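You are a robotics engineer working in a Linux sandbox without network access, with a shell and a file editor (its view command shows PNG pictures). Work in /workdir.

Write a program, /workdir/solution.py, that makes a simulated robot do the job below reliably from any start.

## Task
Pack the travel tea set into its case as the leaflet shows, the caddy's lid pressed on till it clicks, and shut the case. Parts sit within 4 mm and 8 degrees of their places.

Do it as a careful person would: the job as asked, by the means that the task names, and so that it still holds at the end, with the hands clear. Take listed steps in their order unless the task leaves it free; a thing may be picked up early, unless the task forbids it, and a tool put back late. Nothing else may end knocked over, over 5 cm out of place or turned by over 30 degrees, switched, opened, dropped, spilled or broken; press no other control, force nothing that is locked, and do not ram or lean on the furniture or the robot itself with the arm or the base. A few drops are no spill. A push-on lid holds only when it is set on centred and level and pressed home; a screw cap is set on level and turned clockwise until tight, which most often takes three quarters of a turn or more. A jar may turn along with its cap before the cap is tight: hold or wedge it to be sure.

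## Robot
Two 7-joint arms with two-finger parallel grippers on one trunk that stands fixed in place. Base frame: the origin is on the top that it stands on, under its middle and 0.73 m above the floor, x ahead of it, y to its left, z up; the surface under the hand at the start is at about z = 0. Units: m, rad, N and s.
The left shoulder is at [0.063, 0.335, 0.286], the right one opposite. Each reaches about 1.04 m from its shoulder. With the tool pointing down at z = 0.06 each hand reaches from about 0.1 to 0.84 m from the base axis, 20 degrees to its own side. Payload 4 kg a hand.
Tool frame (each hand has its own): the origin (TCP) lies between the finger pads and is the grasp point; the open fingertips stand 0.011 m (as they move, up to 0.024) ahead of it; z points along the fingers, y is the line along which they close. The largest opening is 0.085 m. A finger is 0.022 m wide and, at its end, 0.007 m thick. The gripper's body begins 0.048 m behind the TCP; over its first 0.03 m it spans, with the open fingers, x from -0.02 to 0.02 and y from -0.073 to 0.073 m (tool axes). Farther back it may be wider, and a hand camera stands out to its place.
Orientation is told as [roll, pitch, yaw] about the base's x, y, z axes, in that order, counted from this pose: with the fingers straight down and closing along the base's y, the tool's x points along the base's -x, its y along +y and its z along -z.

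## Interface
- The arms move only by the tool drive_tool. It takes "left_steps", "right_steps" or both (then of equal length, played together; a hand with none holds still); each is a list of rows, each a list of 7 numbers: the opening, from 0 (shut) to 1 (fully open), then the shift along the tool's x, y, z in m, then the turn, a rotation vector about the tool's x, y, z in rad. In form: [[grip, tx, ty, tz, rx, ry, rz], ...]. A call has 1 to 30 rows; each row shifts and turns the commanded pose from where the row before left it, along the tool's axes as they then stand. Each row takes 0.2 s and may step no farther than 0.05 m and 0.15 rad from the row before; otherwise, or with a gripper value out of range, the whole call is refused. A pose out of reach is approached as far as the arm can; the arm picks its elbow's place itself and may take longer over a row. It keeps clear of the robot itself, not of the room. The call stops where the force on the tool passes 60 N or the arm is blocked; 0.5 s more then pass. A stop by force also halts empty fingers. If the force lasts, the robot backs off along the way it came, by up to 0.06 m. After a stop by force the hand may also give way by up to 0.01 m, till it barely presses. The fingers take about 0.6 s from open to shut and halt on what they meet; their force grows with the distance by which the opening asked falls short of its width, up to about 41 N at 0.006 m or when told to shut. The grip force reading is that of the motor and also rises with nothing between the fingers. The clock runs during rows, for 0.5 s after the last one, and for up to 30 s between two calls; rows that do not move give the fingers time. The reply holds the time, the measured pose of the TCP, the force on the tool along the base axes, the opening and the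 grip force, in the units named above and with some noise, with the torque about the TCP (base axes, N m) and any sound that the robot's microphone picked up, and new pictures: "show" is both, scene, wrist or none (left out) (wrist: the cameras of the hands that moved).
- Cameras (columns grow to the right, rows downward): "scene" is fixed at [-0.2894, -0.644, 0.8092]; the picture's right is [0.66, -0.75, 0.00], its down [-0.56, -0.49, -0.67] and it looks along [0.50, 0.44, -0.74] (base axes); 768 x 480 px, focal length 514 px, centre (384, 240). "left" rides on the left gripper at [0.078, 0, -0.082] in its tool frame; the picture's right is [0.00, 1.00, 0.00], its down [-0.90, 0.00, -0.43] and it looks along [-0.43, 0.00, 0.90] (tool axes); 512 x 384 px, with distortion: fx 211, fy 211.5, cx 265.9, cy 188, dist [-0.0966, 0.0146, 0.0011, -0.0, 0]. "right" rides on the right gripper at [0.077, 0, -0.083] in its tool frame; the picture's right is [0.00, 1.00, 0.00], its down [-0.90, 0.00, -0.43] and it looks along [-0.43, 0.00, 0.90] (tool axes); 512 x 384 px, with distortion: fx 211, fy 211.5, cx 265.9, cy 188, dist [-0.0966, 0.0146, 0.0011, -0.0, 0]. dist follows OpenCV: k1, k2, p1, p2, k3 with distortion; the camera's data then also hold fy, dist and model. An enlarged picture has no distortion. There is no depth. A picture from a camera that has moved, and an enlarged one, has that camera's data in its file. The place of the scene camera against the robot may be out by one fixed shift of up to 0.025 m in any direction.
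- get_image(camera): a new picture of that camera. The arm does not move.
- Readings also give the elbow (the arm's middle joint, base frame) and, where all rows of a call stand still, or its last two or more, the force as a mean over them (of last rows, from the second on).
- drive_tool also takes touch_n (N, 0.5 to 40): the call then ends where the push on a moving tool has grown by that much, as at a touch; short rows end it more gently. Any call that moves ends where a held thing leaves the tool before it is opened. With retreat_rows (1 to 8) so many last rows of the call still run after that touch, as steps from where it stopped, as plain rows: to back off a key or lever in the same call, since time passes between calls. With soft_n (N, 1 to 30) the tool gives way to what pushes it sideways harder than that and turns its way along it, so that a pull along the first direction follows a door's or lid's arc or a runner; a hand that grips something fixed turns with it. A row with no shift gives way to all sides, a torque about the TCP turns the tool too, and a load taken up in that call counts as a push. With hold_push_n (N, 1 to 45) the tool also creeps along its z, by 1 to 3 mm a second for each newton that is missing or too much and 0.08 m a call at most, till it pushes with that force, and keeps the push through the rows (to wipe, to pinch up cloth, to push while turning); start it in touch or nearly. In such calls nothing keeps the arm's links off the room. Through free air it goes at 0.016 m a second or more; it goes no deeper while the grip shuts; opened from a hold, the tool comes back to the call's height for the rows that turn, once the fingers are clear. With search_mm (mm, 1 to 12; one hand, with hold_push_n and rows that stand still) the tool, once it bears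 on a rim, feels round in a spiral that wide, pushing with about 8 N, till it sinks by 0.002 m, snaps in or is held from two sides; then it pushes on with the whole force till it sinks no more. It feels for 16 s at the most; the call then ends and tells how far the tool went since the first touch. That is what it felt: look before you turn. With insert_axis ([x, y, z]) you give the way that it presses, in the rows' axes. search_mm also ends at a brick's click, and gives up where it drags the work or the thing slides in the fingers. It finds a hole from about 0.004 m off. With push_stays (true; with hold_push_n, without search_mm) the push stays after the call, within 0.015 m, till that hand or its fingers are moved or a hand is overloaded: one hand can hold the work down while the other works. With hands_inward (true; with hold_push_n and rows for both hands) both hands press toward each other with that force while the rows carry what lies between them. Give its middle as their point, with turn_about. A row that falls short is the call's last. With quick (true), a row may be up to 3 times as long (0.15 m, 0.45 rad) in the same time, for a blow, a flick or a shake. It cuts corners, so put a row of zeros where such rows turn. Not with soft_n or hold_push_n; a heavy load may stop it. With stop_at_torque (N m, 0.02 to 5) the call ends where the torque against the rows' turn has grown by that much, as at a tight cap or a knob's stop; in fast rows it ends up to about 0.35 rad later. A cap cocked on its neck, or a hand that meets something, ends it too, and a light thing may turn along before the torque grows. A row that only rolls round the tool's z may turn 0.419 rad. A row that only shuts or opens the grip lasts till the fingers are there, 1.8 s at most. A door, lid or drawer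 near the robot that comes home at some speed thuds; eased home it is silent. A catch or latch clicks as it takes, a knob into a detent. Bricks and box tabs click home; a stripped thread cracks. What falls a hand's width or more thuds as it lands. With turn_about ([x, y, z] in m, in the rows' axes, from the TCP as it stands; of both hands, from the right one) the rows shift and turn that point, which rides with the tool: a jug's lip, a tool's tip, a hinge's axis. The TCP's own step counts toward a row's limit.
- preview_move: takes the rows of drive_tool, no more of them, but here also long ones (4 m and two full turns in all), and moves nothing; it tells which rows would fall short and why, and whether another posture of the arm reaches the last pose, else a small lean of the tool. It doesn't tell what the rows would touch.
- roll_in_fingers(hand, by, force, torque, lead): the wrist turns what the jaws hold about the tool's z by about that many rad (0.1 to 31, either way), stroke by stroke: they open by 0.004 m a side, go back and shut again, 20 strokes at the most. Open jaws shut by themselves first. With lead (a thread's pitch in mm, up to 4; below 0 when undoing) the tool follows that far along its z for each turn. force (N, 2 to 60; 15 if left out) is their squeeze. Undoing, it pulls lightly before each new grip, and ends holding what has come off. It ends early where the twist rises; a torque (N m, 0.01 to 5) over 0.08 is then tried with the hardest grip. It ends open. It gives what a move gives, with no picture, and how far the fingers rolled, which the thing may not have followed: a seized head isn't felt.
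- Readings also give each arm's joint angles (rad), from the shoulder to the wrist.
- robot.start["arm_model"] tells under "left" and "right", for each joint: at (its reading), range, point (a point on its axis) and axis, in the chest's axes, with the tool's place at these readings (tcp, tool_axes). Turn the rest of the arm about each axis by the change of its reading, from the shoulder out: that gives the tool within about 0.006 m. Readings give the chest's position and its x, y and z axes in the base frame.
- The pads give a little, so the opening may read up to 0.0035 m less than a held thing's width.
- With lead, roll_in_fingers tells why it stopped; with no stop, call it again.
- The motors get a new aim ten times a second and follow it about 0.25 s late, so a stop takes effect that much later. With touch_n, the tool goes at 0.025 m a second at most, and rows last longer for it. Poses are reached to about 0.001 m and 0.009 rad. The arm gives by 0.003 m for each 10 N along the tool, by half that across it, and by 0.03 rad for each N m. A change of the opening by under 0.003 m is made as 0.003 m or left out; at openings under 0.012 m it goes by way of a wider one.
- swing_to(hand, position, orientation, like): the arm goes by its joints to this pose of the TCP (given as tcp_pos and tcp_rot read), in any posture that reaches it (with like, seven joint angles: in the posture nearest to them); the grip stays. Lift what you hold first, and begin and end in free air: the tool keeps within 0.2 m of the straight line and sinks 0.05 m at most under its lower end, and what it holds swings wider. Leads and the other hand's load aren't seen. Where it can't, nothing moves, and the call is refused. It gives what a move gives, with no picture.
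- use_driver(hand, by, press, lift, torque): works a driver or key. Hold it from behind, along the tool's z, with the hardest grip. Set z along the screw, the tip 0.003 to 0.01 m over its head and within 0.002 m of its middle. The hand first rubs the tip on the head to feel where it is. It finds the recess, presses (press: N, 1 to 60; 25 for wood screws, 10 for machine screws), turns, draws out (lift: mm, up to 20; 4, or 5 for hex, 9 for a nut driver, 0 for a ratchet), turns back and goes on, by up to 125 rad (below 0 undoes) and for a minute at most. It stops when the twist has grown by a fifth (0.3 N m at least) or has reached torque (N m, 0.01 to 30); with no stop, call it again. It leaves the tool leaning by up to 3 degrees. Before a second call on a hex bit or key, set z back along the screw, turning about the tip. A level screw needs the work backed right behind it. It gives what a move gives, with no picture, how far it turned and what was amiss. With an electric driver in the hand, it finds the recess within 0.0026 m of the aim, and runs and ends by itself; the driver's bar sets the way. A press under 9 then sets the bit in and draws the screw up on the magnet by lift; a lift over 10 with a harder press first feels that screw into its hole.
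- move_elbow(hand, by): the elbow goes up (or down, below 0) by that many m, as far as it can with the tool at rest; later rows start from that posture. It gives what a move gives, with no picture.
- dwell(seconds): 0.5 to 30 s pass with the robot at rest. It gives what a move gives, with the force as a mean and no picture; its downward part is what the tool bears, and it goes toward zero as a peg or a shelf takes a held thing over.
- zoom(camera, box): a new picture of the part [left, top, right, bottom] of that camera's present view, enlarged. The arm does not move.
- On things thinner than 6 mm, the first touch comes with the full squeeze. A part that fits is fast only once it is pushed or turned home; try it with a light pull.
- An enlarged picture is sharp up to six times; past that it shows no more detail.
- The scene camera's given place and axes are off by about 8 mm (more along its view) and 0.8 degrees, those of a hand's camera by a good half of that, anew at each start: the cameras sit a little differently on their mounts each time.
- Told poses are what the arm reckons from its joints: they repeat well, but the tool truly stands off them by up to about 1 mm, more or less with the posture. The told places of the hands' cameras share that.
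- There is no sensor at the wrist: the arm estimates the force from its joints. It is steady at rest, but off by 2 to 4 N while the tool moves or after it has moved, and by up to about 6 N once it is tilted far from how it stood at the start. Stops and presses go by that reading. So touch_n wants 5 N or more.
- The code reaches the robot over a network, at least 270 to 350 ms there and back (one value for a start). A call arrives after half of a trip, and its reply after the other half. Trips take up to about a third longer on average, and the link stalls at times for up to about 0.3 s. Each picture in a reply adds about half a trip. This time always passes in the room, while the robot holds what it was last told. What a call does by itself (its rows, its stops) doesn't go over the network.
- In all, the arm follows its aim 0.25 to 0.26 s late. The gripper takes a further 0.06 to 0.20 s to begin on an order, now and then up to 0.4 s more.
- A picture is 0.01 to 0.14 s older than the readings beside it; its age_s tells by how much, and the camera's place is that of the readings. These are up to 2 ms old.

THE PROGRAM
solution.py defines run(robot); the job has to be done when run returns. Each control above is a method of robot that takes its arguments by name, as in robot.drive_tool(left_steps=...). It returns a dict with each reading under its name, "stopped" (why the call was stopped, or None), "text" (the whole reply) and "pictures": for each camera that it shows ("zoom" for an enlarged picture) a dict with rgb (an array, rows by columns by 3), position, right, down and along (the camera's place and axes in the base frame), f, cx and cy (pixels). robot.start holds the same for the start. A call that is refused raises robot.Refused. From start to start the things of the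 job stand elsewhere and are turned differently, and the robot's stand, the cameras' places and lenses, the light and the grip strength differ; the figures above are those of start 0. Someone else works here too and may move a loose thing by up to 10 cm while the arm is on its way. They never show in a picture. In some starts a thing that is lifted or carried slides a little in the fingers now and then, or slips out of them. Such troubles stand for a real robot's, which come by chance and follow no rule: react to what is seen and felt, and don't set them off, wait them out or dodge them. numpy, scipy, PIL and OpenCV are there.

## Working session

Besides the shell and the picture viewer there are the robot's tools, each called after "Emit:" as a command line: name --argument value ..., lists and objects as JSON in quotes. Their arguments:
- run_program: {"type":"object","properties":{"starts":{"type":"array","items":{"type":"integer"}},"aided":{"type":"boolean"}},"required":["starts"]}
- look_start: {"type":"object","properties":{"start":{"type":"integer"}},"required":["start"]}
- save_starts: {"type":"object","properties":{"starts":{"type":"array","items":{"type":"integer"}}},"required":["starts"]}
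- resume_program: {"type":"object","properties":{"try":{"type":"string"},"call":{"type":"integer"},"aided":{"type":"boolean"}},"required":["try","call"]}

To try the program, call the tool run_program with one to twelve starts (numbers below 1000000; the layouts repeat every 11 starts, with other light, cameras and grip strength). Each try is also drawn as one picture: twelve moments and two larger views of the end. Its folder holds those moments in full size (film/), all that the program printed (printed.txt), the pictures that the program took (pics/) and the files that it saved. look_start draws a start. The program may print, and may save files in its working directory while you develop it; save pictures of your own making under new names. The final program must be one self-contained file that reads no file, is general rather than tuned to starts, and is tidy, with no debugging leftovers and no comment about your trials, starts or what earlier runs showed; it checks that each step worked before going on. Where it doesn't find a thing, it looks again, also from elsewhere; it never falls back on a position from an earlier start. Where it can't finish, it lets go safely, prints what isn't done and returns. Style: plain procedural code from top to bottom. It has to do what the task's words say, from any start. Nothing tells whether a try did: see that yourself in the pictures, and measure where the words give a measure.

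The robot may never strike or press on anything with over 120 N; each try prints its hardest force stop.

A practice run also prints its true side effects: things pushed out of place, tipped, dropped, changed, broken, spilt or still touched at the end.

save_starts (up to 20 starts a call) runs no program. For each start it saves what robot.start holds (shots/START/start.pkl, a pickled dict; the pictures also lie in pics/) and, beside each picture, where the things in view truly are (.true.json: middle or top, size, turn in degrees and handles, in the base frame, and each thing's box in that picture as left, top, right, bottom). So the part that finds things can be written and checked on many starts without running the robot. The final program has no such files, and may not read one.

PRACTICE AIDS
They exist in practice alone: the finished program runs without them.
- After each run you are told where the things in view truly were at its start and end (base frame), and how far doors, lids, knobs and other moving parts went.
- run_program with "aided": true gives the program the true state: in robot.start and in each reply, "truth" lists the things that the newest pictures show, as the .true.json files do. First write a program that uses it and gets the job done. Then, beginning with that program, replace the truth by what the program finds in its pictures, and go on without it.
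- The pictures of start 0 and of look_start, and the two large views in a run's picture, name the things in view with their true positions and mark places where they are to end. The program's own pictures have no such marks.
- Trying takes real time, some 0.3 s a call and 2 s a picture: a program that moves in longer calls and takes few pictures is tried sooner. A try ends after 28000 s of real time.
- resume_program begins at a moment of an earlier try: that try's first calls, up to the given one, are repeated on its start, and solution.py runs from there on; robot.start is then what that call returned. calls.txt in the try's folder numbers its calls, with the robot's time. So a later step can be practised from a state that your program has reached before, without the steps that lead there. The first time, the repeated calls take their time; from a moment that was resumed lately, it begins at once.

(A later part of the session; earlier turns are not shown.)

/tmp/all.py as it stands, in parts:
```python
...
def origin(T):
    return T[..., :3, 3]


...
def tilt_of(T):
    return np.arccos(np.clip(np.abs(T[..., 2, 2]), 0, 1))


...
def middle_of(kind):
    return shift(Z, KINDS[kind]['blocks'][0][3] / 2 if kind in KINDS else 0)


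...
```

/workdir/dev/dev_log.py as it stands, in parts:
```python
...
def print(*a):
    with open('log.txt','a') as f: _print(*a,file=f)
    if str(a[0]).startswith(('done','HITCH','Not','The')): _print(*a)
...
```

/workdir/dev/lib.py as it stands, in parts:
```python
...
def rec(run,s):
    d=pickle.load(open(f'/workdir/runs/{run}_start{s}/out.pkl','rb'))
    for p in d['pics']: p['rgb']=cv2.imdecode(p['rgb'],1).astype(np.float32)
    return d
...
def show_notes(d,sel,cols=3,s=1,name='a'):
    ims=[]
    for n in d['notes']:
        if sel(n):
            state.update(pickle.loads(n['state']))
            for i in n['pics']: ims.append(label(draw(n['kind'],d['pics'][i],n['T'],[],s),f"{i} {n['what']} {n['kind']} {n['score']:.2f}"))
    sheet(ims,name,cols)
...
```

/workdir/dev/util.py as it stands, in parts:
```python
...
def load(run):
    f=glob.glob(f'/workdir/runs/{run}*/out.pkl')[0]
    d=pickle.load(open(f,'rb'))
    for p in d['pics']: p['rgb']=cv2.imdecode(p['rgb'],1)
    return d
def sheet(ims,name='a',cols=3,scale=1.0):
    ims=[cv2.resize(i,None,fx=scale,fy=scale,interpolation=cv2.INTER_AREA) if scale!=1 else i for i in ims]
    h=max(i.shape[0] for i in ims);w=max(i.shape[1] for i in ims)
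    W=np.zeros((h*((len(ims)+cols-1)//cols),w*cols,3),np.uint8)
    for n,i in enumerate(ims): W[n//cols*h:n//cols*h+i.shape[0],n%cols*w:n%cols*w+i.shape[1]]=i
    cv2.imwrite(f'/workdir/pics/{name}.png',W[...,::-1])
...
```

```bash
cd /workdir/dev; cat lib.py dev_log.py dev_run2.py res.sh build.sh ed.py jh.py; nproc; ls ../runs
```

```text
import glob,json,time,sys,pickle
exec(compile(''.join(open(f).read() for f in sorted(glob.glob('/workdir/dev/src/*.py'))),'/tmp/all.py','exec'))
open('/tmp/all.py','w').write(''.join(open(f).read() for f in sorted(glob.glob('/workdir/dev/src/*.py'))))
from util import load,loads,sheet,truth_of,STARTS
np.set_printoptions(precision=2,suppress=True,linewidth=200)
NAMES={'little clay pot':('pot',23.5),'infuser basket':('infuser',16),'clay pot lid':('pot lid',12.2),'glass tea pitcher':('pitcher',31),'small tea caddy':('caddy',28),'caddy lid':('caddy lid',8),'small clay cup':('cup',16),'bamboo tea scoop':('scoop',7.5)}
MID={k:h for k,h in NAMES.values()}
def conv(p):
    eye=np.eye(4);eye[:3,:3]=np.c_[p['right'],p['down'],p['along']];eye[:3,3]=np.array(p['position'])*1e3
    u,_,v=np.linalg.svd(eye[:3,:3]);eye[:3,:3]=u@v
    T=p['tool'].copy();T[:3,3]*=1e3
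    return dict(eye=eye,hand=p['hand'],f=p['f'],centre=np.array([p['cx'],p['cy']]),rgb=p['rgb'].astype(np.float32),fingers=finger_solids(T,p['opening']*1e3),tag=p['tag'],tool=T,truth=p.get('truth'))
def load_truth(tr):
    bs=[t for t in tr if 'board' in t['name']]
    boards=[pose(np.array(t['centre'])*1e3,Z*np.radians(t.get('yaw',0))) for t in bs]
    state.update(parts=[],packed={},load=None,hand='left',lid=LID_OPEN,aim={h:rest_pose(h) for h in SIDE},leaflet=None)
    for t in tr:
        c=np.array(t['centre'])*1e3;yaw=np.radians(t.get('yaw',0))
        if t['name']=='travel tea case': state['case']=pose(c*[1,1,0],Z*yaw)
        elif 'leaflet' in t['name']: state['leaflet']=pose(c*[1,1,0],Z*yaw)@shift(Y,-96.5)
        elif t['name'] in NAMES:
            k,h=NAMES[t['name']];i=np.argmin([norm(origin(b)-c) for b in boards]);b=boards[i]
            l=origin(inv(b)@pose(c));a=np.argmax(np.abs(l[:2])-np.array(bs[i]['size'][:2])*500);out=b[:3,a]*np.sign(l[a])
            state['parts'].append(dict(kind=k,pose=pose(c,np.cross(Z,out)*np.radians(t.get('tilt',0)))@about(Z,yaw)@shift(Z,-h),packed=False,truth=t))
def draw(kind,p,T,solids=[],s=1,im=None,crop=False):
    if im is None: im=cv2.resize((255*(p['rgb']/255)**0.7).astype(np.uint8),None,fx=s,fy=s,interpolation=cv2.INTER_CUBIC)
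    C=inv(camera(p))@T;e,_=shown_edges(kind,p,C,solids)
    if len(e)<3: return im
    a,o,st,px=edge_peaks(p,moved(C,e),1);w,_=agreement(o,st,0.2+0.4*px)
    U=(pixels(p,placed(C,e[:,0]))+0.5)*s-0.5
    for u,ww in zip(U,w): cv2.circle(im,tuple((u*16).astype(int)),14,(0,255,0) if ww>0.5 else (255,0,0),-1,cv2.LINE_AA,4)
    if crop:
        c=(U.min(0)+U.max(0))/2;r=(U.max(0)-U.min(0)).max()*0.58
        im=cv2.warpAffine(im,np.array([[crop/2/r,0,crop/2-c[0]*crop/2/r],[0,crop/2/r,crop/2-c[1]*crop/2/r]]),(crop,crop),flags=cv2.INTER_CUBIC)
    return im
def setup(s,run='008'):
    d=loads(run,s);load_truth(truth_of(d));lens,res=pickle.load(open('/workdir/dev/lens.pkl','rb'))[s]
    state['lens']=lens;state['case']=res['right'];return d
def part_pics(d,part):
    t=part['truth'];o=[]
    for p in d['pics']:
        if p['tag'].startswith('part '+t['name']):
            c=conv(p);u=pixels(c,placed(inv(camera(c)),np.array([t['centre']])*1e3))[0]
            if norm(u-[256,192])<70: o.append(c)
    return o
def rec(run,s):
    d=pickle.load(open(f'/workdir/runs/{run}_start{s}/out.pkl','rb'))
    for p in d['pics']: p['rgb']=cv2.imdecode(p['rgb'],1).astype(np.float32)
    return d
def at(d,call): state.update(pickle.loads(d['snaps'][call]))
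def plainim(p): return (255*(p['rgb']/255)**0.7).astype(np.uint8)
def label(im,t): cv2.putText(im,str(t),(4,16),0,0.55,(255,255,0),1,cv2.LINE_AA); return im
def show_notes(d,sel,cols=3,s=1,name='a'):
    ims=[]
    for n in d['notes']:
        if sel(n):
            state.update(pickle.loads(n['state']))
            for i in n['pics']: ims.append(label(draw(n['kind'],d['pics'][i],n['T'],[],s),f"{i} {n['what']} {n['kind']} {n['score']:.2f}"))
    sheet(ims,name,cols)
def note(*a): pass
# ---- dev
_print=print
def print(*a):
    with open('log.txt','a') as f: _print(*a,file=f)
    if str(a[0]).startswith(('done','HITCH','Not','The')): _print(*a)
import pickle, json, time as _time
np.set_printoptions(precision=2, suppress=True, linewidth=200)
NAMES={'little clay pot':('pot',23.5),'infuser basket':('infuser',16),'clay pot lid':('pot lid',12.2),'glass tea pitcher':('pitcher',31),'small tea caddy':('caddy',28),'caddy lid':('caddy lid',8),'small clay cup':('cup',16),'bamboo tea scoop':('scoop',7.5)}
state['log']=[]; _notes=[]; _calls=[0]
_call=call; _snaps={}
def snapshot():
    s={k:v for k,v in state.items() if k not in('robot','now','log','wide','sighting')};s['sighting']={}
    s['wide']={h:{k:v for k,v in p.items() if k!='rgb'} for h,p in state['wide'].items()}
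    return pickle.dumps(s)
def restore(robot,blob,n):
    import base64
    state.update(pickle.loads(base64.b64decode(blob)),robot=robot,now=robot.start); _calls[0]=n
def call(control, **arguments):
    _snaps[_calls[0]]=snapshot()
    r=_call(control, **arguments); _calls[0]+=1
    with open('texts.txt','a') as f: f.write(f'#{_calls[0]} {control} '+json.dumps({k:(len(v) if k.endswith('steps') else v) for k,v in arguments.items()})+'\n'+'\n'.join(t for t in r['text'].split('\n') if not t.startswith(('truth','chest',other_hand(state['hand'])+'_')))+'\n')
    return r
_look=look
def look(points):
    p=_look(points); p['tool']=tool_pose(); p['opening']=1000*reading('opening'); p['truth']=state['now'].get('truth'); p['call']=_calls[0]; _pics.append(p); p['id']=len(_pics)-1
    return p
_pics=[]
def note(what,kind,pictures,T,before,score,shown):
    d=inv(before)@T
    print('  ',what,kind,'#%d'%_calls[0],'pic',[p['id'] for p in pictures],origin(d).round(1),np.degrees(turn_of(d)).round(1),'score %.2f shown %.2f'%(score,shown))
    _notes.append(dict(what=what,kind=kind,pics=[p['id'] for p in pictures],T=T,before=before,score=score,state=snapshot()))
def dump():
    pickle.dump(dict(notes=_notes,snaps=_snaps,pics=[dict(p,rgb=cv2.imencode('.png',p['rgb'].astype(np.uint8))[1]) for p in _pics]),open('out.pkl','wb'))
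def load_truth(tr):
    bs=[t for t in tr if 'board' in t['name']]
    boards=[pose(np.array(t['centre'])*1e3,Z*np.radians(t.get('yaw',0))) for t in bs]
    state['parts']=[]
    for t in tr:
        c=np.array(t['centre'])*1e3;yaw=np.radians(t.get('yaw',0))
        if t['name']=='travel tea case': state['case']=pose(c*[1,1,0],Z*yaw)
        elif 'leaflet' in t['name']: state['leaflet']=pose(c*[1,1,0],Z*yaw)@shift(Y,-96.5)
        elif t['name'] in NAMES:
            k,h=NAMES[t['name']];i=np.argmin([norm(origin(b)-c) for b in boards]);b=boards[i]
            l=origin(inv(b)@pose(c));a=np.argmax(np.abs(l[:2])-np.array(bs[i]['size'][:2])*500);out=b[:3,a]*np.sign(l[a])
            state['parts'].append(dict(kind=k,pose=pose(c,np.cross(Z,out)*np.radians(t.get('tilt',0)))@about(Z,yaw)@shift(Z,-h),packed=False))
    x,y=every(np.arange(120,480,20.),np.arange(-640,340,20.));P=np.c_[x,y,0*x]
    g=np.min([gap(P+4*Z,block(b,t['size'][0]*500,t['size'][1]*500,-500,500)) for b,t in zip(boards,bs)],0)
    P[:,2]=8*(g<0);state['plain']=list(P[np.abs(g)>35])
_run=run
def run(robot):
    try: _run(robot)
    finally:
        dump(); print('done',len(state['packed']),state.get('clicked'),state.get('shut'),'t',state['now']['time_s'],'calls',_calls[0],'pics',len(_pics))
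#!/bin/bash
# usage: res.sh run start call [extra python]  -> solution.py that resumes from that snapshot
cd /workdir/dev
python - "$@" <<'Q'
import sys,pickle,base64
run,s,n=sys.argv[1:4];d=pickle.load(open(f'/workdir/runs/{run}_start{s}/out.pkl','rb'))
b=base64.b64encode(d['snaps'][int(n)]).decode();extra=sys.argv[4] if len(sys.argv)>4 else 'pass'
open('dev_res.py','w').write(f'''
def run(robot):
    state.update(sounds='',plain={{}},sighting={{}})
    restore(robot,{b!r},{n}); state['aim'][state['hand']]=state['aim'][state['hand']] if apart(aim(),tool_pose())[0]<2.5 else tool_pose()
    {extra}
    work(robot)
''')
Q
./build.sh dev_log.py dev_res.py dev_run2.py
#!/bin/bash
# usage: build.sh [dev files...]  -> solution.py
cd /workdir/dev
cat src/*.py "$@" > /workdir/solution.py
python - <<'P'
import ast
s=open('/workdir/solution.py').read().replace('@@LAY@@',open('/workdir/dev/lay.json').read());ast.parse(s);open('/workdir/solution.py','w').write(s);print(s.count('\n'),'lines')
P
def sub(f,a,b):
    f='/workdir/dev/src/'+f if not f.startswith('/') else f
    s=open(f).read(); assert s.count(a)==1,(f,a,s.count(a)); open(f,'w').write(s.replace(a,b))
def cut(f,a,b,new):
    f='/workdir/dev/src/'+f if not f.startswith('/') else f
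    s=open(f).read(); assert s.count(a)==1,(f,a,s.count(a)); i=s.index(a); j=s.index(b,i+1) if b else len(s); open(f,'w').write(s[:i]+new+s[j:])
from lib import *
import re
def hist(run,s):
    out=[]
    for b in open(f'/workdir/runs/{run}_start{s}/texts.txt').read().split('\n#'):
        m=re.search(r'(left|right)_tcp_pos: (.*)\n\w+_tcp_rot: (.*)',b)
        if not m: continue
        g=lambda k: np.array(json.loads(re.search(k+r': (.*)',b).group(1)))
        T=pose(1000*g('_tcp_pos'),Rotation.from_euler('xyz',g('_tcp_rot')).as_rotvec())@FINGERS_DOWN
        out.append((b.split('\n')[0].lstrip('#')[:44],m.group(1),T,g('_joint angles'),1000*g('_elbow'),b))
    return out
if __name__=='__main__':
    run,s,a,b=sys.argv[1:5]
    for t,h,T,q,e,_ in hist(run,s):
        if int(a)<=int(t.split()[0])<=int(b):
            j,el,w,sl=posture(h,T);print(t.ljust(44),h[0],origin(T).round(),'w',w.round(),'q',q,'nom',j[[0,1,4,5,6]],'de',norm(e-el).round())
2
002_start8
003_start9
004_start9
005_start10
007_start9
008_start0
008_start1
008_start10
008_start2
008_start20
008_start3
008_start4
008_start5
008_start6
008_start7
008_start8
009_start10
010_start9
011_start9
012_start9
013_start9
014_start9
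015_start0
015_start3
015_start5
015_start9
016_start3
017_start0
017_start3
018_start3
019_start11
019_start12
019_start13
019_start15
019_start16
019_start17
019_start18
019_start19
019_start21
019_start31
```

View /workdir/start0/pics/000_scene.png

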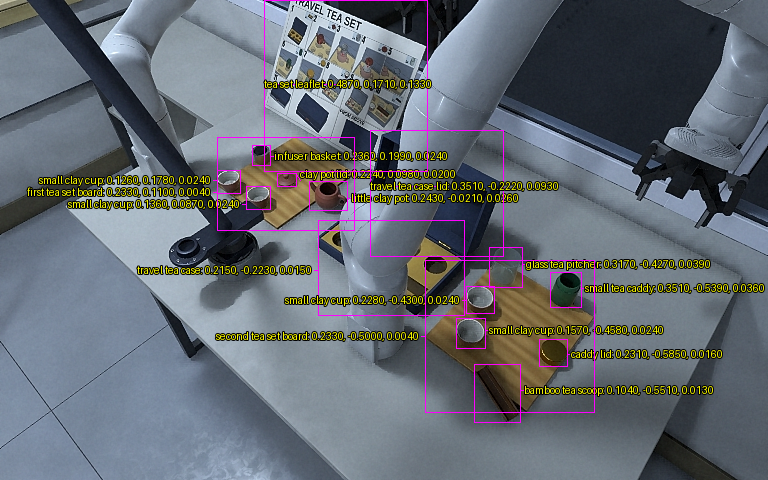

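```bash
cd /workdir/dev; python - <<'E'
import json,numpy as np
L=json.load(open('layouts.json'))
print(type(L), len(L))
it=L.items() if isinstance(L,dict) else enumerate(L)
for k,tr in it:
    print(k,[(t['name'][:14],np.round(np.array(t['centre'][:2])*1e3).astype(int).tolist(),round(t.get('yaw',0))) for t in tr if any(w in t['name'] for w in('leaflet','case','board'))])
print(sorted({t['name'] for k,tr in (L.items() if isinstance(L,dict) else enumerate(L)) for t in tr}))
E
ls ../runs/019_start19; cat util.py tplan.py
```

```text
<class 'dict'> 11
calls.txt
film
film.png
log.txt
out.pkl
pics
printed.txt
solution.py
texts.txt
import pickle,glob,cv2,numpy as np
def load(run):
    f=glob.glob(f'/workdir/runs/{run}*/out.pkl')[0]
    d=pickle.load(open(f,'rb'))
    for p in d['pics']: p['rgb']=cv2.imdecode(p['rgb'],1)
    return d
def sheet(ims,name='a',cols=3,scale=1.0):
    ims=[cv2.resize(i,None,fx=scale,fy=scale,interpolation=cv2.INTER_AREA) if scale!=1 else i for i in ims]
    h=max(i.shape[0] for i in ims);w=max(i.shape[1] for i in ims)
    W=np.zeros((h*((len(ims)+cols-1)//cols),w*cols,3),np.uint8)
    for n,i in enumerate(ims): W[n//cols*h:n//cols*h+i.shape[0],n%cols*w:n%cols*w+i.shape[1]]=i
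    cv2.imwrite(f'/workdir/pics/{name}.png',W[...,::-1])
STARTS=[0,1,2,3,4,5,6,7,8,20,10]
def loads(run,s): 
    d=pickle.load(open(f'/workdir/runs/{run}_start{s}/out.pkl','rb'))
    for p in d['pics']: p['rgb']=cv2.imdecode(p['rgb'],1)
    return d
def truth_of(d):
    seen={}
    for tr in [d['start']['truth']]+[p['truth'] for p in d['pics'] if p.get('truth')]:
        for t in tr: seen[(t['name'],tuple(np.round(t['centre'],3)))]=t
    return list(seen.values())
import json,time,sys
exec(''.join(open(f'src/{n}.py').read() for n in('10_basics','20_room','30_plan')))
NAMES={'little clay pot':('pot',23.5),'infuser basket':('infuser',16),'clay pot lid':('pot lid',12.2),'glass tea pitcher':('pitcher',31),'small tea caddy':('caddy',28),'caddy lid':('caddy lid',8),'small clay cup':('cup',16),'bamboo tea scoop':('scoop',7.5)}
def load_truth(tr):
    boards=[pose(np.array(t['centre'])*1e3,Z*np.radians(t.get('yaw',0))) for t in tr if 'board' in t['name']]
    bs=[t for t in tr if 'board' in t['name']]
    state.update(parts=[],load=None,hand=None,lid=LID_OPEN,aim={h:rest_pose(h) for h in SIDE})
    for t in tr:
        c=np.array(t['centre'])*1e3;yaw=np.radians(t.get('yaw',0))
        if t['name']=='travel tea case': state['case']=pose(c*[1,1,0],Z*yaw)
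        elif 'leaflet' in t['name']: state['leaflet']=pose(c*[1,1,0],Z*yaw)@shift(Y,-96.5)
        elif t['name'] in NAMES:
            k,h=NAMES[t['name']];i=np.argmin([norm(origin(b)-c) for b in boards]);b=boards[i]
            l=origin(inv(b)@pose(c));a=np.argmax(np.abs(l[:2])-np.array(bs[i]['size'][:2])*500);out=b[:3,a]*np.sign(l[a])
            state['parts'].append(dict(kind=k,pose=pose(c,np.cross(Z,out)*np.radians(t.get('tilt',0)))@about(Z,yaw)@shift(Z,-h),packed=False))
def dry(routes=True):
    for n,(kind,at,rim,host) in enumerate(STEPS):
        seat=state['case']@pose(at);depth=rim-at[2];t0=time.time()
        ways=[(w[0],w[1],w[2],p) for p in state['parts'] if p['kind']==kind and not p['packed'] for w in best_holds(p,seat,depth)[:1]]
        if not ways:
            p=[p for p in state['parts'] if p['kind']==kind and not p['packed']][0]
            w=best_holds(p,None,0)
            print('  ',kind,'NO DIRECT; pick only',[(round(a[0],1),a[1],round(np.degrees(tilt_of(a[2])))) for a in w[:1]])
        else:
            c,h,G,p=min(ways,key=lambda w:w[0]);state['hand']=h
            T=p['pose']@G;tools=seat@same_turns(kind)@G;sc,drop=seat_cost(h,p,tools,depth)
            sc=sc+0.2*np.abs(posture(h,tools)[0][:,6]-posture(h,T)[0][6]);i=np.argmin(sc);txt=''
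            if routes:
                r1=route(h,state['aim'][h],backed_off(T),gripper_balls(wide_opening(kind)),solids_for(h))
                balls=np.vstack([gripper_balls(KINDS[kind]['width']),part_balls(kind,inv(G))])
                r2=route(h,lifted(T),shift(Z,depth+16)@tools[i],balls,solids_for(h,p))
                txt='r1 %s r2 %s'%('NONE' if r1 is None else len(r1),'NONE' if r2 is None else '%d top %d gap %.0f'%(len(r2),(r2@inv(G))[:,2,3].max(),room(h,r2,balls,solids_for(h,p))[0].min()))
            if c>12 or tilt_of(G)>0.6 or 'NONE' in txt or VERB: print('  ',kind,h,'%.1f'%c,'lean %d'%np.degrees(tilt_of(G)),'drop',drop[i],txt,'%.1fs'%(time.time()-t0))
            state['aim']={k:rest_pose(k) for k in SIDE};state['aim'][h]=backed_off(tools[i])
        p['pose']=seat;p['packed']=True
    state['aim']={k:rest_pose(k) for k in SIDE}
    print('   lid',[(round(c),h,round(np.degrees(l)),round(np.degrees(np.arcsin(T[0][:3,2]@state['case'][:3,0]))),[int(np.degrees(np.arctan2((inv(state['case'])@t)[1,2],-t[2,2]))) for t in T[::5]]) for c,h,T,l in lid_swings()[:2]])
if __name__=='__main__':
    L=json.load(open('layouts.json'));VERB=len(sys.argv)>1
    for k in (sys.argv[1:] or L):
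        print(k);load_truth(L[k]['things']);dry()Traceback (most recent call last):
  File "<stdin>", line 6, in <module>
  File "<stdin>", line 6, in <genexpr>
TypeError: string indices must be integers, not 'str'
```

```bash
cd /workdir/dev; python - <<'E'
import json,numpy as np
L=json.load(open('layouts.json'))
for k,v in L.items():
    tr=v['things']
    print(k,[(t['name'][:14],np.round(np.array(t['centre'][:2])*1e3).astype(int).tolist(),round(t.get('yaw',0))) for t in tr if any(w in t['name'] for w in('leaflet','case','board'))], [x for x in v if x!='things'])
print(sorted({t['name'] for k,v in L.items() for t in v['things']}))
E
ls ../shots | head -30; ls /workdir/dev; ls -t ../pics | head
```

```text
0 [('travel tea cas', [215, -223], -89), ('tea set leafle', [487, 171], -90), ('travel tea cas', [351, -222], 0), ('second tea set', [233, -500], -90), ('first tea set ', [233, 110], -90)] ['start']
1 [('travel tea cas', [236, -112], 177), ('travel tea cas', [230, -248], 0), ('tea set leafle', [557, 262], -87), ('second tea set', [283, -350], -90), ('first tea set ', [283, 260], -90)] ['start']
2 [('travel tea cas', [309, -123], -163), ('travel tea cas', [349, -253], 0), ('tea set leafle', [613, 278], -87), ('first tea set ', [337, 211], -88), ('second tea set', [333, -400], -90)] ['start']
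3 [('travel tea cas', [263, -236], -88), ('tea set leafle', [551, 41], -87), ('travel tea cas', [398, -232], 0), ('second tea set', [283, -500], -90), ('first tea set ', [283, 110], -90)] ['start']
4 [('travel tea cas', [291, -235], -87), ('travel tea cas', [426, -228], 0), ('first tea set ', [352, 114], -88), ('second tea set', [333, -500], -90), ('tea set leafle', [605, 176], -87)] ['start']
5 [('travel tea cas', [253, -170], -179), ('tea set leafle', [491, 97], -92), ('first tea set ', [233, 110], -90), ('travel tea cas', [256, -305], 0), ('second tea set', [233, -500], -90)] ['start']
6 [('travel tea cas', [277, -190], 172), ('tea set leafle', [545, 182], -90), ('travel tea cas', [259, -324], 0), ('second tea set', [283, -450], -90), ('first tea set ', [283, 160], -90)] ['start']
7 [('travel tea cas', [320, -122], -168), ('tea set leafle', [616, 193], -87), ('travel tea cas', [349, -255], 0), ('first tea set ', [333, 210], -90), ('second tea set', [333, -400], -90)] ['start']
8 [('travel tea cas', [471, -329], 110), ('tea set leafle', [500, 171], -89), ('travel tea cas', [343, -376], 0), ('second tea set', [245, -569], -96), ('first tea set ', [234, 108], -82)] ['start']
9 [('travel tea cas', [282, -137], -92), ('travel tea cas', [418, -142], 0), ('tea set leafle', [625, 256], -92), ('first tea set ', [337, 214], -89), ('second tea set', [346, -407], -86)] ['start']
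10 [('travel tea cas', [282, -237], -82), ('travel tea cas', [416, -219], 0), ('tea set leafle', [610, 130], -90), ('second tea set', [333, -500], -90), ('first tea set ', [341, 107], -92)] ['start']
['bamboo tea scoop', 'caddy lid', 'clay pot lid', 'first tea set board', 'glass tea pitcher', 'infuser basket', 'little clay pot', 'second tea set board', 'small clay cup', 'small tea caddy', 'tea set leaflet', 'travel tea case', 'travel tea case lid']
0
1
10
11
12
19
2
3
4
5
6
7
8
9
base.py
build.sh
cal.pkl
cal0.py
cal1.py
cal2.py
dev_log.py
dev_res.py
dev_run1.py
dev_run2.py
dev_x1.py
dev_x2.py
ed.py
geo.py
jh.py
lay.json
layouts.json
lens.pkl
lib.py
res.sh
side.py
src
stack.py
t.py
t2.py
t3.py
t4.py
tcal.py
tcol.py
tdiag.py
tdiag2.py
tfit.py
tid.py
tplan.py
tshape.py
tsweep.py
util.py
xlib.py
a.png
3.png
cup.png
scoop.png
caddylid.png
infuser.png
potlid.png
pitcher.png
pot.png
caddy.png
```

```bash
cd /workdir/runs; for s in 11 12 13 15 16 17 18 19 21; do echo "== $s"; grep -E "LOWER.*(caddy lid|scoop)|SEATED (caddy lid|scoop)" -B0 019_start$s/log.txt; done; echo; grep -n "FETCH caddy lid" -A32 019_start11/log.txt | head -70
```

```text
== 11
LOWER #252 caddy lid drop 0.0 left 3.7 False [0.  0.6 3.7] [-0.7 -0.9 10.2]
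LOWER #254 caddy lid drop 0.0 left 3.4 False [0.1 0.5 3.4] [-0.5 -0.6  9.4]
--
SEATED caddy lid [ 0.7 -0.2  4.8] [-9.1 -5.5  0. ]
== 12
LOWER #234 caddy lid drop 0.0 left 1.5 False [0.5 0.6 1.5] [0.8 0.1 6.5]
--
SEATED caddy lid [ 1.  -0.7  1.3] [-0.7 -1.1  0. ]
--
LOWER #362 scoop drop 0.0 left 0.9 False [-0.7  0.5  0.9] [1.3 0.  0.7]
--
SEATED scoop [-0.1 -1.1  0.3] [-2.6  0.2 -0.2]
--
SEATED caddy lid [ 1.  -0.2  0.6] [-0.9 -1.9 -0. ]
--
SEATED scoop [-0.6 -0.3  4.7] [ 0.9  0.2 -0.1]
--
SEATED scoop [ 0.5 -0.1  2. ] [1.8 0.8 0. ]
--
SEATED caddy lid [ 1.2 -0.6  0.7] [-1.4 -1.   0. ]
--
SEATED scoop [-0.2 -0.4  1.3] [ 0.5  0.7 -0.3]
== 13
== 15
LOWER #222 caddy lid drop 0.0 left 1.0 False [0.9 0.  1. ] [-1.5 -0.5  3.3]
--
SEATED caddy lid [0.3 1.8 0.7] [-1.4 -0.   0. ]
--
LOWER #358 scoop drop 2.0 left 1.8 False [-0.2 -0.1  3.8] [ 0.5 -0.1  3.2]
--
SEATED scoop [-1.2 -0.7  2.8] [ 0.1  2.6 -0.2]
--
SEATED caddy lid [-0.3  1.3 -0.3] [-0.7 -0.4  0. ]
--
SEATED scoop [-1.7 -0.2  1.8] [1.4 3.3 0. ]
== 16
== 17
== 18
LOWER #229 caddy lid drop 0.0 left 2.9 False [0.8 0.  2.9] [2.1 0.  4.9]
--
SEATED caddy lid [ 0.4 -0.2  1.7] [-0.5 -1.   0. ]
--
LOWER #364 scoop drop 2.0 left 0.2 False [ 0.3 -0.6  2.2] [0.  1.2 1. ]
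--
SEATED scoop [-1.3  0.6  1.8] [ 1.2  0.9 -0.4]
--
SEATED caddy lid [ 1.1 -0.5  0.6] [-1.2 -1.3 -0. ]
--
SEATED scoop [-0.9  0.9  2.5] [ 2.  -0.6 -0.3]
== 19
LOWER #277 caddy lid drop 0.0 left 1.8 False [-0.4  0.5  1.8] [0.1 1.3 2.9]
--
SEATED caddy lid [0.  0.4 0.9] [ 1.8 -0.9  0. ]
--
LOWER #415 scoop drop 0.0 left 3.3 False [ 0.5 -0.1  3.3] [-1.4 -1.1  5.6]
--
SEATED scoop [1.1 0.5 5.3] [ 0.1 -2.9 -0.3]
--
SEATED scoop [2.  0.6 2.6] [-0.2 -5.1 -0.2]
--
SEATED caddy lid [ 0.5 -0.5  0.4] [ 2.4 -0.   0. ]
--
SEATED scoop [1.8 0.8 4.9] [ 1.2 -4.8 -0.3]
--
SEATED scoop [1.5 0.5 4.4] [-0.3 -3.4 -0.3]
--
LOWER #447 scoop drop 0.0 left 3.4 False [0.7 0.6 3.4] [-2.3  0.3  5. ]
--
SEATED scoop [1.1 0.8 1.1] [ 1.  -1.9 -0.2]
--
SEATED caddy lid [ 0.3 -0.4  0.4] [ 2.7  0.2 -0. ]
--
SEATED scoop [0.5 0.8 2.4] [ 1.1 -2.6 -0.1]
--
SEATED caddy lid [ 0.4 -0.4  0.3] [ 2.5  0.2 -0. ]
--
SEATED scoop [0.3 0.8 2.3] [ 0.9 -3.  -0.1]
--
SEATED caddy lid [ 0.3 -0.4  0.4] [2.5 0.2 0. ]
--
SEATED scoop [0.8 0.7 3.1] [ 1.2 -3.  -0.1]
--
SEATED caddy lid [ 0.5 -0.3  0.5] [2.6 0.2 0. ]
--
SEATED scoop [-0.   1.2  1.8] [ 1.6 -2.4  0. ]
--
SEATED caddy lid [0.4 0.1 0.5] [ 2.8  0.2 -0. ]
--
SEATED scoop [-0.4  1.   1.4] [ 1.9 -1.6 -0. ]
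== 21
LOWER #216 caddy lid drop 0.0 left 1.0 False [0.1 0.2 1. ] [0.6 0.4 1.3]
--
SEATED caddy lid [ 0.4 -0.7  1.6] [-0.8  0.5  0. ]
--
LOWER #337 scoop drop 1.0 left 2.5 False [0.2 0.4 3.5] [0.7 2.7 4.5]
--
SEATED scoop [-1.3  0.3  2.9] [-0.4  3.6 -0.6]
--
SEATED caddy lid [ 1.1 -0.5  1. ] [-0.9 -0.4 -0. ]
--
SEATED scoop [-1.2  0.1  4.1] [-0.3  4.1 -0.5]
--
SEATED scoop [-2.5  1.   6.1] [-0.2  5.3 -0.8]
--
LOWER #371 scoop drop 0.0 left 0.6 False [-0.2  0.3  0.6] [-1.5  0.5  0.9]
--
SEATED scoop [-0.7 -0.1  1. ] [-0.2 -1.2  0.3]
--
SEATED caddy lid [ 1.1 -0.4  1.2] [-0.5 -0.2  0. ]
--
SEATED scoop [0.1 0.  0.4] [-0.3 -0.2 -0.1]

89:FETCH caddy lid right 4.5 17
90-   again caddy lid #237 pic [80] [-0.9  0.3  0.9] [-2.7 -2.7 -0. ] score 0.87 shown 1.00
91-   measure caddy lid #240 pic [81] [-0.4  0.3 -0.6] [-0.3  0.3  0.1] score 0.88 shown 1.00
92-   load caddy lid #245 pic [82] [ 0.7 -0.4  0.1] [0.3 0.  0.7] score 0.84 shown 1.00
93-   case case #246 pic [82, 83] [-0.3 -0.2 -0. ] [-0.1 -0.2  0. ] score 0.81 shown 0.49
94-   measure caddy #246 pic [82] [1.  0.2 0. ] [-0.1  0.1  0. ] score 0.82 shown 0.51
95-   bias [-0.9  0.5 -1.6] [-0.  -0.4 -0. ]
96-LOWER #252 caddy lid drop 0.0 left 3.7 False [0.  0.6 3.7] [-0.7 -0.9 10.2]
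97-LOWER #254 caddy lid drop 0.0 left 3.4 False [0.1 0.5 3.4] [-0.5 -0.6  9.4]
98-   measure caddy lid #258 pic [84] [ 0.9 -0.9  4.8] [-9.1 -5.5  0.2] score 0.85 shown 0.90
99-SEATED caddy lid [ 0.7 -0.2  4.8] [-9.1 -5.5  0. ]
100-HITCH #258 the caddy lid does not seem to sit in its place
101-HITCH #258 there is no way to take the caddy lid
102-HITCH #258 there is no way to take the caddy lid
103-HITCH #258 there is no way to take the caddy lid
104-HITCH #258 there is no way to take the caddy lid
105-HITCH #258 there is no way to take the caddy lid
106-HITCH #258 there is no way to take the caddy lid
107-HITCH #258 there is no way to take the caddy lid
108-HITCH #258 there is no way to take the caddy lid
109-done 5 False False t 475.5 calls 260 pics 85
```

```bash
cd /workdir/runs; cat 019_start*/log.txt | grep LOWER | awk '{print}' | sed 's/#[0-9]*//' | sort | cut -c1-110 | awk '!/caddy lid|scoop/'
```

```text
LOWER  caddy drop 0.0 left 0.1 False [-0.4  0.8  0.1] [-0.3 -0.2  4.8]
LOWER  caddy drop 0.0 left 0.2 False [-0.4  0.1  0.2] [ 0.2 -1.4 -0.4]
LOWER  caddy drop 0.0 left 0.2 False [-0.4 -0.2  0.2] [ 0.  -1.4  0.1]
LOWER  caddy drop 0.0 left 0.5 False [-0.6 -0.1  0.5] [ 0.3 -0.1 -1. ]
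LOWER  caddy drop 0.0 left 0.8 False [0.7 0.2 0.8] [-0.4 -0.7  0. ]
LOWER  caddy drop 0.0 left 1.0 False [0. 0. 1.] [-0.7 -0.5 -1.7]
LOWER  caddy drop 0.0 left 13.4 True [ 0.7 -0.7 13.4] [-0.7 -1.3  0.1]
LOWER  caddy drop 0.0 left 13.5 True [-0.   0.2 13.5] [-0.8 -0.5  0.9]
LOWER  caddy drop 0.0 left 13.6 True [-0.3 -0.1 13.6] [-0.4  0.5  0.5]
LOWER  caddy drop 0.0 left 13.8 True [ 0.1 -0.1 13.8] [ 0.2 -0.2 -0.1]
LOWER  cup drop 0.0 left 0.3 False [-0.2 -0.1  0.3] [ 0.9  1.4 -0.8]
LOWER  cup drop 0.0 left 0.5 False [ 0.5 -0.2  0.5] [0.6 1.  1.7]
LOWER  cup drop 0.0 left 0.5 False [-0.2 -0.2  0.5] [1.5 1.7 0.7]
LOWER  cup drop 0.0 left 0.6 False [ 0.1 -0.6  0.6] [ 1.2 -0.6 -1.6]
LOWER  cup drop 0.0 left 0.6 False [-0.1 -0.4  0.6] [0.1 1.4 0. ]
LOWER  cup drop 0.0 left 0.6 False [-0.4  0.9  0.6] [-0.5 -1.6  1.1]
LOWER  cup drop 0.0 left 0.7 False [ 0.  -0.1  0.7] [-0.1 -0.5  2.2]
LOWER  cup drop 0.0 left 0.7 False [-0.1  0.3  0.7] [-0.9 -0.7  2.3]
LOWER  cup drop 0.0 left 0.8 False [-0.1  0.4  0.8] [0.3 1.6 1. ]
LOWER  cup drop 0.0 left 0.9 False [-0.1  0.2  0.9] [ 0.6 -0.1  0.6]
LOWER  cup drop 0.0 left 0.9 False [-0.5 -0.2  0.9] [ 1.8 -0.6 -0.4]
LOWER  cup drop 0.0 left 1.1 False [-0.1  0.5  1.1] [-1.8 -1.8  0. ]
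LOWER  cup drop 0.0 left 1.1 False [-0.2 -0.4  1.1] [-0.9 -1.7  2.5]
LOWER  cup drop 0.0 left 1.3 False [-1.   0.5  1.3] [-0.5  0.2  0.8]
LOWER  cup drop 0.0 left 1.3 False [0.1 0.  1.3] [-0.6 -2.1  5.2]
LOWER  cup drop 0.0 left 1.4 False [-0.1  0.8  1.4] [ 0.7 -2.6  2.8]
LOWER  cup drop 0.0 left 1.7 False [-0.1  0.   1.7] [ 0.2 -1.7  2.3]
LOWER  cup drop 0.0 left 2.3 False [-0.1 -0.2  2.3] [0.5 0.  3.5]
LOWER  cup drop 1.0 left -0.2 False [-0.5  0.4  0.8] [-0.2  0.   0.9]
LOWER  cup drop 1.0 left 0.6 False [-0.  -0.7  1.6] [-1.9  1.9  1.3]
LOWER  infuser drop 5.0 left 0.7 False [0.1 0.5 5.7] [-0.3  0.2  1.3]
LOWER  infuser drop 5.0 left 14.8 True [ 1.  -0.3 19.8] [0.3 0.7 1.9]
LOWER  infuser drop 5.0 left 15.4 True [ 1.1 -0.2 20.4] [ 2.  -0.4  1.4]
LOWER  infuser drop 5.0 left 15.8 True [ 1.7 -0.1 20.8] [1.6 0.3 1.5]
LOWER  infuser drop 6.0 left 0.3 False [-0.2  0.2  6.3] [ 1.4 -1.   0.5]
LOWER  infuser drop 6.0 left 1.0 False [-0.1  1.   7. ] [-1.1 -0.6  1.5]
LOWER  infuser drop 7.0 left 0.2 False [ 0.2 -0.4  7.2] [ 1.8  0.3 -0.1]
LOWER  infuser drop 7.0 left 0.7 False [0.6 0.3 7.7] [ 0.  -1.   1.9]
LOWER  infuser drop 7.0 left 0.8 False [-0.4 -0.2  7.8] [-0.9 -1.4 -0.7]
LOWER  infuser drop 7.0 left 0.8 False [0.3 0.3 7.8] [-1.3  0.5  0.3]
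LOWER  infuser drop 8.0 left 10.0 True [ 0.6  1.4 18. ] [ 0.7  2.4 -1.8]
LOWER  infuser drop 8.0 left 9.4 True [-0.2  0.3 17.4] [0.4 0.8 0.2]
LOWER  infuser drop 8.0 left 9.8 True [ 0.   0.  17.8] [ 0.3  1.8 -1. ]
LOWER  pitcher drop 0.0 left 0.3 False [0.4 0.2 0.3] [0.6 0.6 1.7]
LOWER  pitcher drop 0.0 left 0.5 False [0.3 0.4 0.5] [-0.6  0.8  2. ]
LOWER  pitcher drop 0.0 left 0.6 False [ 0.  -0.1  0.6] [ 0.3 -0.4 -1.1]
LOWER  pitcher drop 0.0 left 0.6 False [-0.2  0.7  0.6] [0.7 1.4 0.1]
LOWER  pitcher drop 0.0 left 0.6 False [0.1 0.  0.6] [-0.1  1.4 -0.3]
LOWER  pitcher drop 0.0 left 0.7 False [ 0.5 -0.1  0.7] [ 0.   0.8 -0.1]
LOWER  pitcher drop 0.0 left 0.7 False [-0.5 -0.2  0.7] [-0.1  0.7  0.8]
LOWER  pot drop 0.0 left 0.3 False [0.1 0.2 0.3] [-0.4  1.4  0.4]
LOWER  pot drop 0.0 left 0.4 False [ 0.3 -0.3  0.4] [ 2.2  1.5 -1.2]
LOWER  pot drop 0.0 left 0.6 False [-0.1 -0.1  0.6] [1.1 0.4 0.7]
LOWER  pot drop 0.0 left 0.6 False [-0.3  0.1  0.6] [-0.2  0.4  0.2]
LOWER  pot drop 0.0 left 0.6 False [0.3 0.3 0.6] [ 1.2 -0.6 -1.2]
LOWER  pot drop 0.0 left 0.7 False [-0.7 -0.5  0.7] [-0.1  0.8 -1.2]
LOWER  pot drop 0.0 left 0.8 False [-0.4  0.2  0.8] [0.2 1.7 1.6]
LOWER  pot drop 0.0 left 0.9 False [-0.3 -0.3  0.9] [ 0.8  1.6 -0.8]
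LOWER  pot drop 0.0 left 0.9 False [0.2 0.8 0.9] [ 0.1 -0.6  0.6]
LOWER  pot lid drop 0.0 left 0.4 False [-0.1  0.1  0.4] [-0.1  0.5 -0.1]
LOWER  pot lid drop 0.0 left 0.5 False [-0.6  0.3  0.5] [ 0.8 -0.1  0.8]
LOWER  pot lid drop 0.0 left 0.5 False [0.2 0.  0.5] [ 1.3  0.2 -0.7]
LOWER  pot lid drop 0.0 left 0.6 False [-0.2 -0.3  0.6] [1.3 0.8 2.2]
LOWER  pot lid drop 0.0 left 0.6 False [0.1 0.3 0.6] [-0.3 -0.2 -1.2]
LOWER  pot lid drop 0.0 left 0.7 False [0.3 0.4 0.7] [ 0.9 -0.2 -0.8]
LOWER  pot lid drop 0.0 left 0.8 False [ 0.  -0.   0.8] [-1.1 -1.   1.1]
```

```bash
cd /workdir/dev; python - <<'E'
from lib import *
d=rec('019',11)
for i in (80,81,82,84):
    p=d['pics'][i]
    print(i,p['call'],[(t['name'],np.round(np.array(t['centre'])*1e3,1).tolist(),t.get('tilt'),t.get('yaw')) for t in p['truth'] if 'caddy' in t['name'] or t['name']=='travel tea case'])
for n in d['notes']:
    if n['pics'][0] in(82,84): print(n['what'],n['kind'],origin(n['T']@middle_of(n['kind'])),np.degrees(tilt_of(n['T'])))
show_notes(d,lambda n:n['pics'][0] in(82,84) and n['kind']!='case',cols=3,s=1)
E
sed -n '/^#250 /,/^#258 /p' ../runs/019_start11/texts.txt | grep -v "joint angles\|elbow"; grep -i "caddy" ../runs/019_start11/printed.txt | cut -c1-300 | head
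```

```text
80 237 [('travel tea case', [215.0, -223.0, 15.0], 0, -89.0), ('small tea caddy', [245.0, -317.0, 36.0], 0, -167.0), ('caddy lid', [231.0, -585.0, 16.0], 0, -130.0)]
81 240 [('travel tea case', [215.0, -223.0, 15.0], 0, -89.0), ('small tea caddy', [245.0, -317.0, 36.0], 0, -167.0), ('caddy lid', [231.0, -585.0, 16.0], 0, -130.0)]
82 245 [('travel tea case', [215.0, -223.0, 15.0], 0, -89.0), ('small tea caddy', [245.0, -317.0, 36.0], 0, -167.0), ('caddy lid', [246.0, -318.0, 89.0], 2, -113.0)]
84 258 [('travel tea case', [215.0, -223.0, 15.0], 0, -89.0), ('small tea caddy', [245.0, -317.0, 36.0], 0, -167.0), ('caddy lid', [244.0, -316.0, 65.0], 10, -115.0)]
load caddy lid [ 245.83 -317.58   89.23] 0.23827862050642243
case case [ 214.74 -222.54   -0.05] 0.12605165932276435
measure caddy [ 243.94 -315.51   35.59] 0.31689719993105986
measure caddy lid [ 243.81 -315.09   64.86] 10.749140472230096
#250 drive_tool {"right_steps": 1}
time_s: 457.0
right_tcp_pos: [0.2448, -0.3174, 0.0991]
right_tcp_rot: [-0.016, -0.269, 2.361]
right_wrist_force: [0.9, -0.9, -0.6]
right_moment: [0.0, 0.01, -0.15]
right_opening: 0.0447
right_finger_force: 24.9
right joints allow a turn about the tool's z of: [4.363, -5.76]
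#251 drive_tool {"right_steps": 1}
time_s: 458.0
right_tcp_pos: [0.2442, -0.3163, 0.0948]
right_tcp_rot: [-0.016, -0.269, 2.361]
right_wrist_force: [0.2, -1.0, 0.3]
right_moment: [0.12, 0.04, -0.13]
right_opening: 0.0447
right_finger_force: 24.6
right joints allow a turn about the tool's z of: [4.363, -5.76]
#252 drive_tool {"right_steps": 6, "touch_n": 12}
time_s: 460.0
right_tcp_pos: [0.2446, -0.3162, 0.0841]
right_tcp_rot: [-0.016, -0.27, 2.363]
right_wrist_force: [-0.7, -0.9, 10.2]
right_moment: [0.0, 0.06, -0.2]
right_opening: 0.0447
right_finger_force: 25.2
right joints allow a turn about the tool's z of: [4.363, -5.585]
#253 drive_tool {"right_steps": 1}
time_s: 461.0
right_tcp_pos: [0.2446, -0.3162, 0.084]
right_tcp_rot: [-0.016, -0.27, 2.363]
right_wrist_force: [-0.1, -0.6, 3.3]
right_moment: [0.03, 0.05, -0.2]
right_opening: 0.0447
right_finger_force: 24.4
right joints allow a turn about the tool's z of: [4.363, -5.585]
#254 drive_tool {"right_steps": 1, "touch_n": 12}
time_s: 462.0
right_tcp_pos: [0.2447, -0.3163, 0.0838]
right_tcp_rot: [-0.017, -0.27, 2.363]
right_wrist_force: [-0.5, -0.6, 9.4]
right_moment: [0.0, 0.06, -0.21]
right_opening: 0.0447
right_finger_force: 24.8
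right joints allow a turn about the tool's z of: [4.363, -5.585]
#255 drive_tool {"right_steps": 1}
time_s: 463.6
right_tcp_pos: [0.2448, -0.3165, 0.0838]
right_tcp_rot: [-0.016, -0.269, 2.363]
right_wrist_force: [-0.6, -0.4, -1.1]
right_mean force: [-0.48, -0.44, -0.79]
right_moment: [-0.02, -0.06, -0.25]
right_opening: 0.0527
right_finger_force: 0.1
right joints allow a turn about the tool's z of: [4.363, -5.585]
#256 drive_tool {"right_steps": 5}
time_s: 465.4
right_tcp_pos: [0.2479, -0.3208, 0.1007]
right_tcp_rot: [-0.017, -0.269, 2.363]
right_wrist_force: [0.8, -1.0, -1.2]
right_moment: [0.05, 0.14, -0.21]
right_opening: 0.0527
right_finger_force: 0.2
right joints allow a turn about the tool's z of: [4.363, -5.585]
#257 drive_tool {"right_steps": 5}
time_s: 467.3
right_tcp_pos: [0.2569, -0.3309, 0.1485]
right_tcp_rot: [-0.016, -0.269, 2.363]
right_wrist_force: [0.6, 0.2, -0.2]
right_moment: [-0.08, 0.22, -0.15]
right_opening: 0.0527
right_finger_force: 0.0
right joints allow a turn about the tool's z of: [4.363, -3.491]
#258 zoom {"camera": "right", "box": [205.0425710425216, 119.25137883414494, 330.8575486076761, 213.61261200801084]}
HITCH #258 the caddy lid does not seem to sit in its place
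HITCH #258 there is no way to take the caddy lid
HITCH #258 there is no way to take the caddy lid
HITCH #258 there is no way to take the caddy lid
HITCH #258 there is no way to take the caddy lid
HITCH #258 there is no way to take the caddy lid
HITCH #258 there is no way to take the caddy lid
HITCH #258 there is no way to take the caddy lid
HITCH #258 there is no way to take the caddy lid
```

View /workdir/pics/a.png

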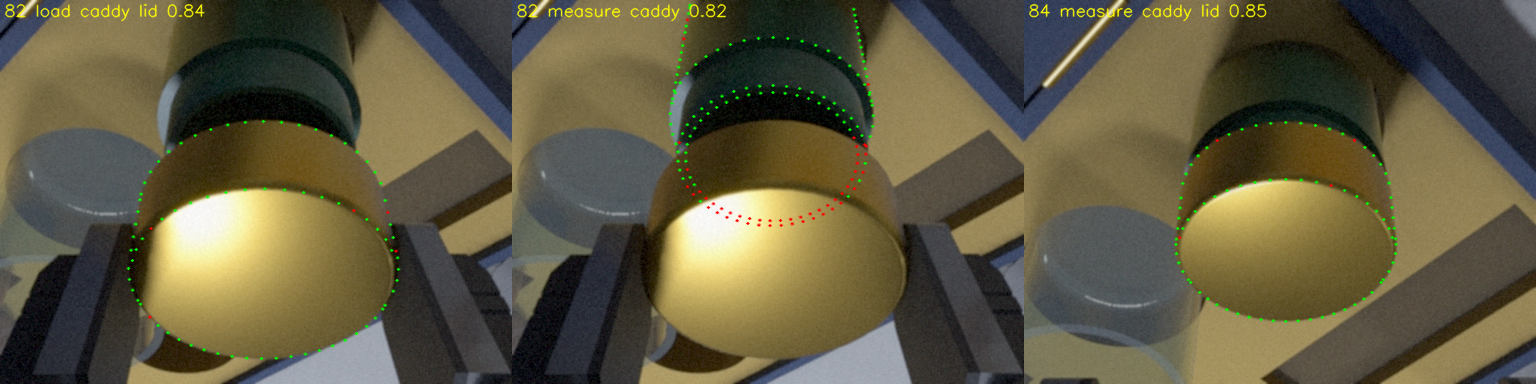

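```bash
cd /workdir/dev; python - <<'E'
from util import *
import glob
ims=[cv2.imread(sorted(glob.glob(f'/workdir/shots/{s}/pics/*scene.png'))[0])[...,::-1] for s in (1,2,5,8,9,19)]
sheet([(255*(i/255)**0.75).astype(np.uint8) for i in ims],'a',3,0.8)
E
```

```text
(no output)
```

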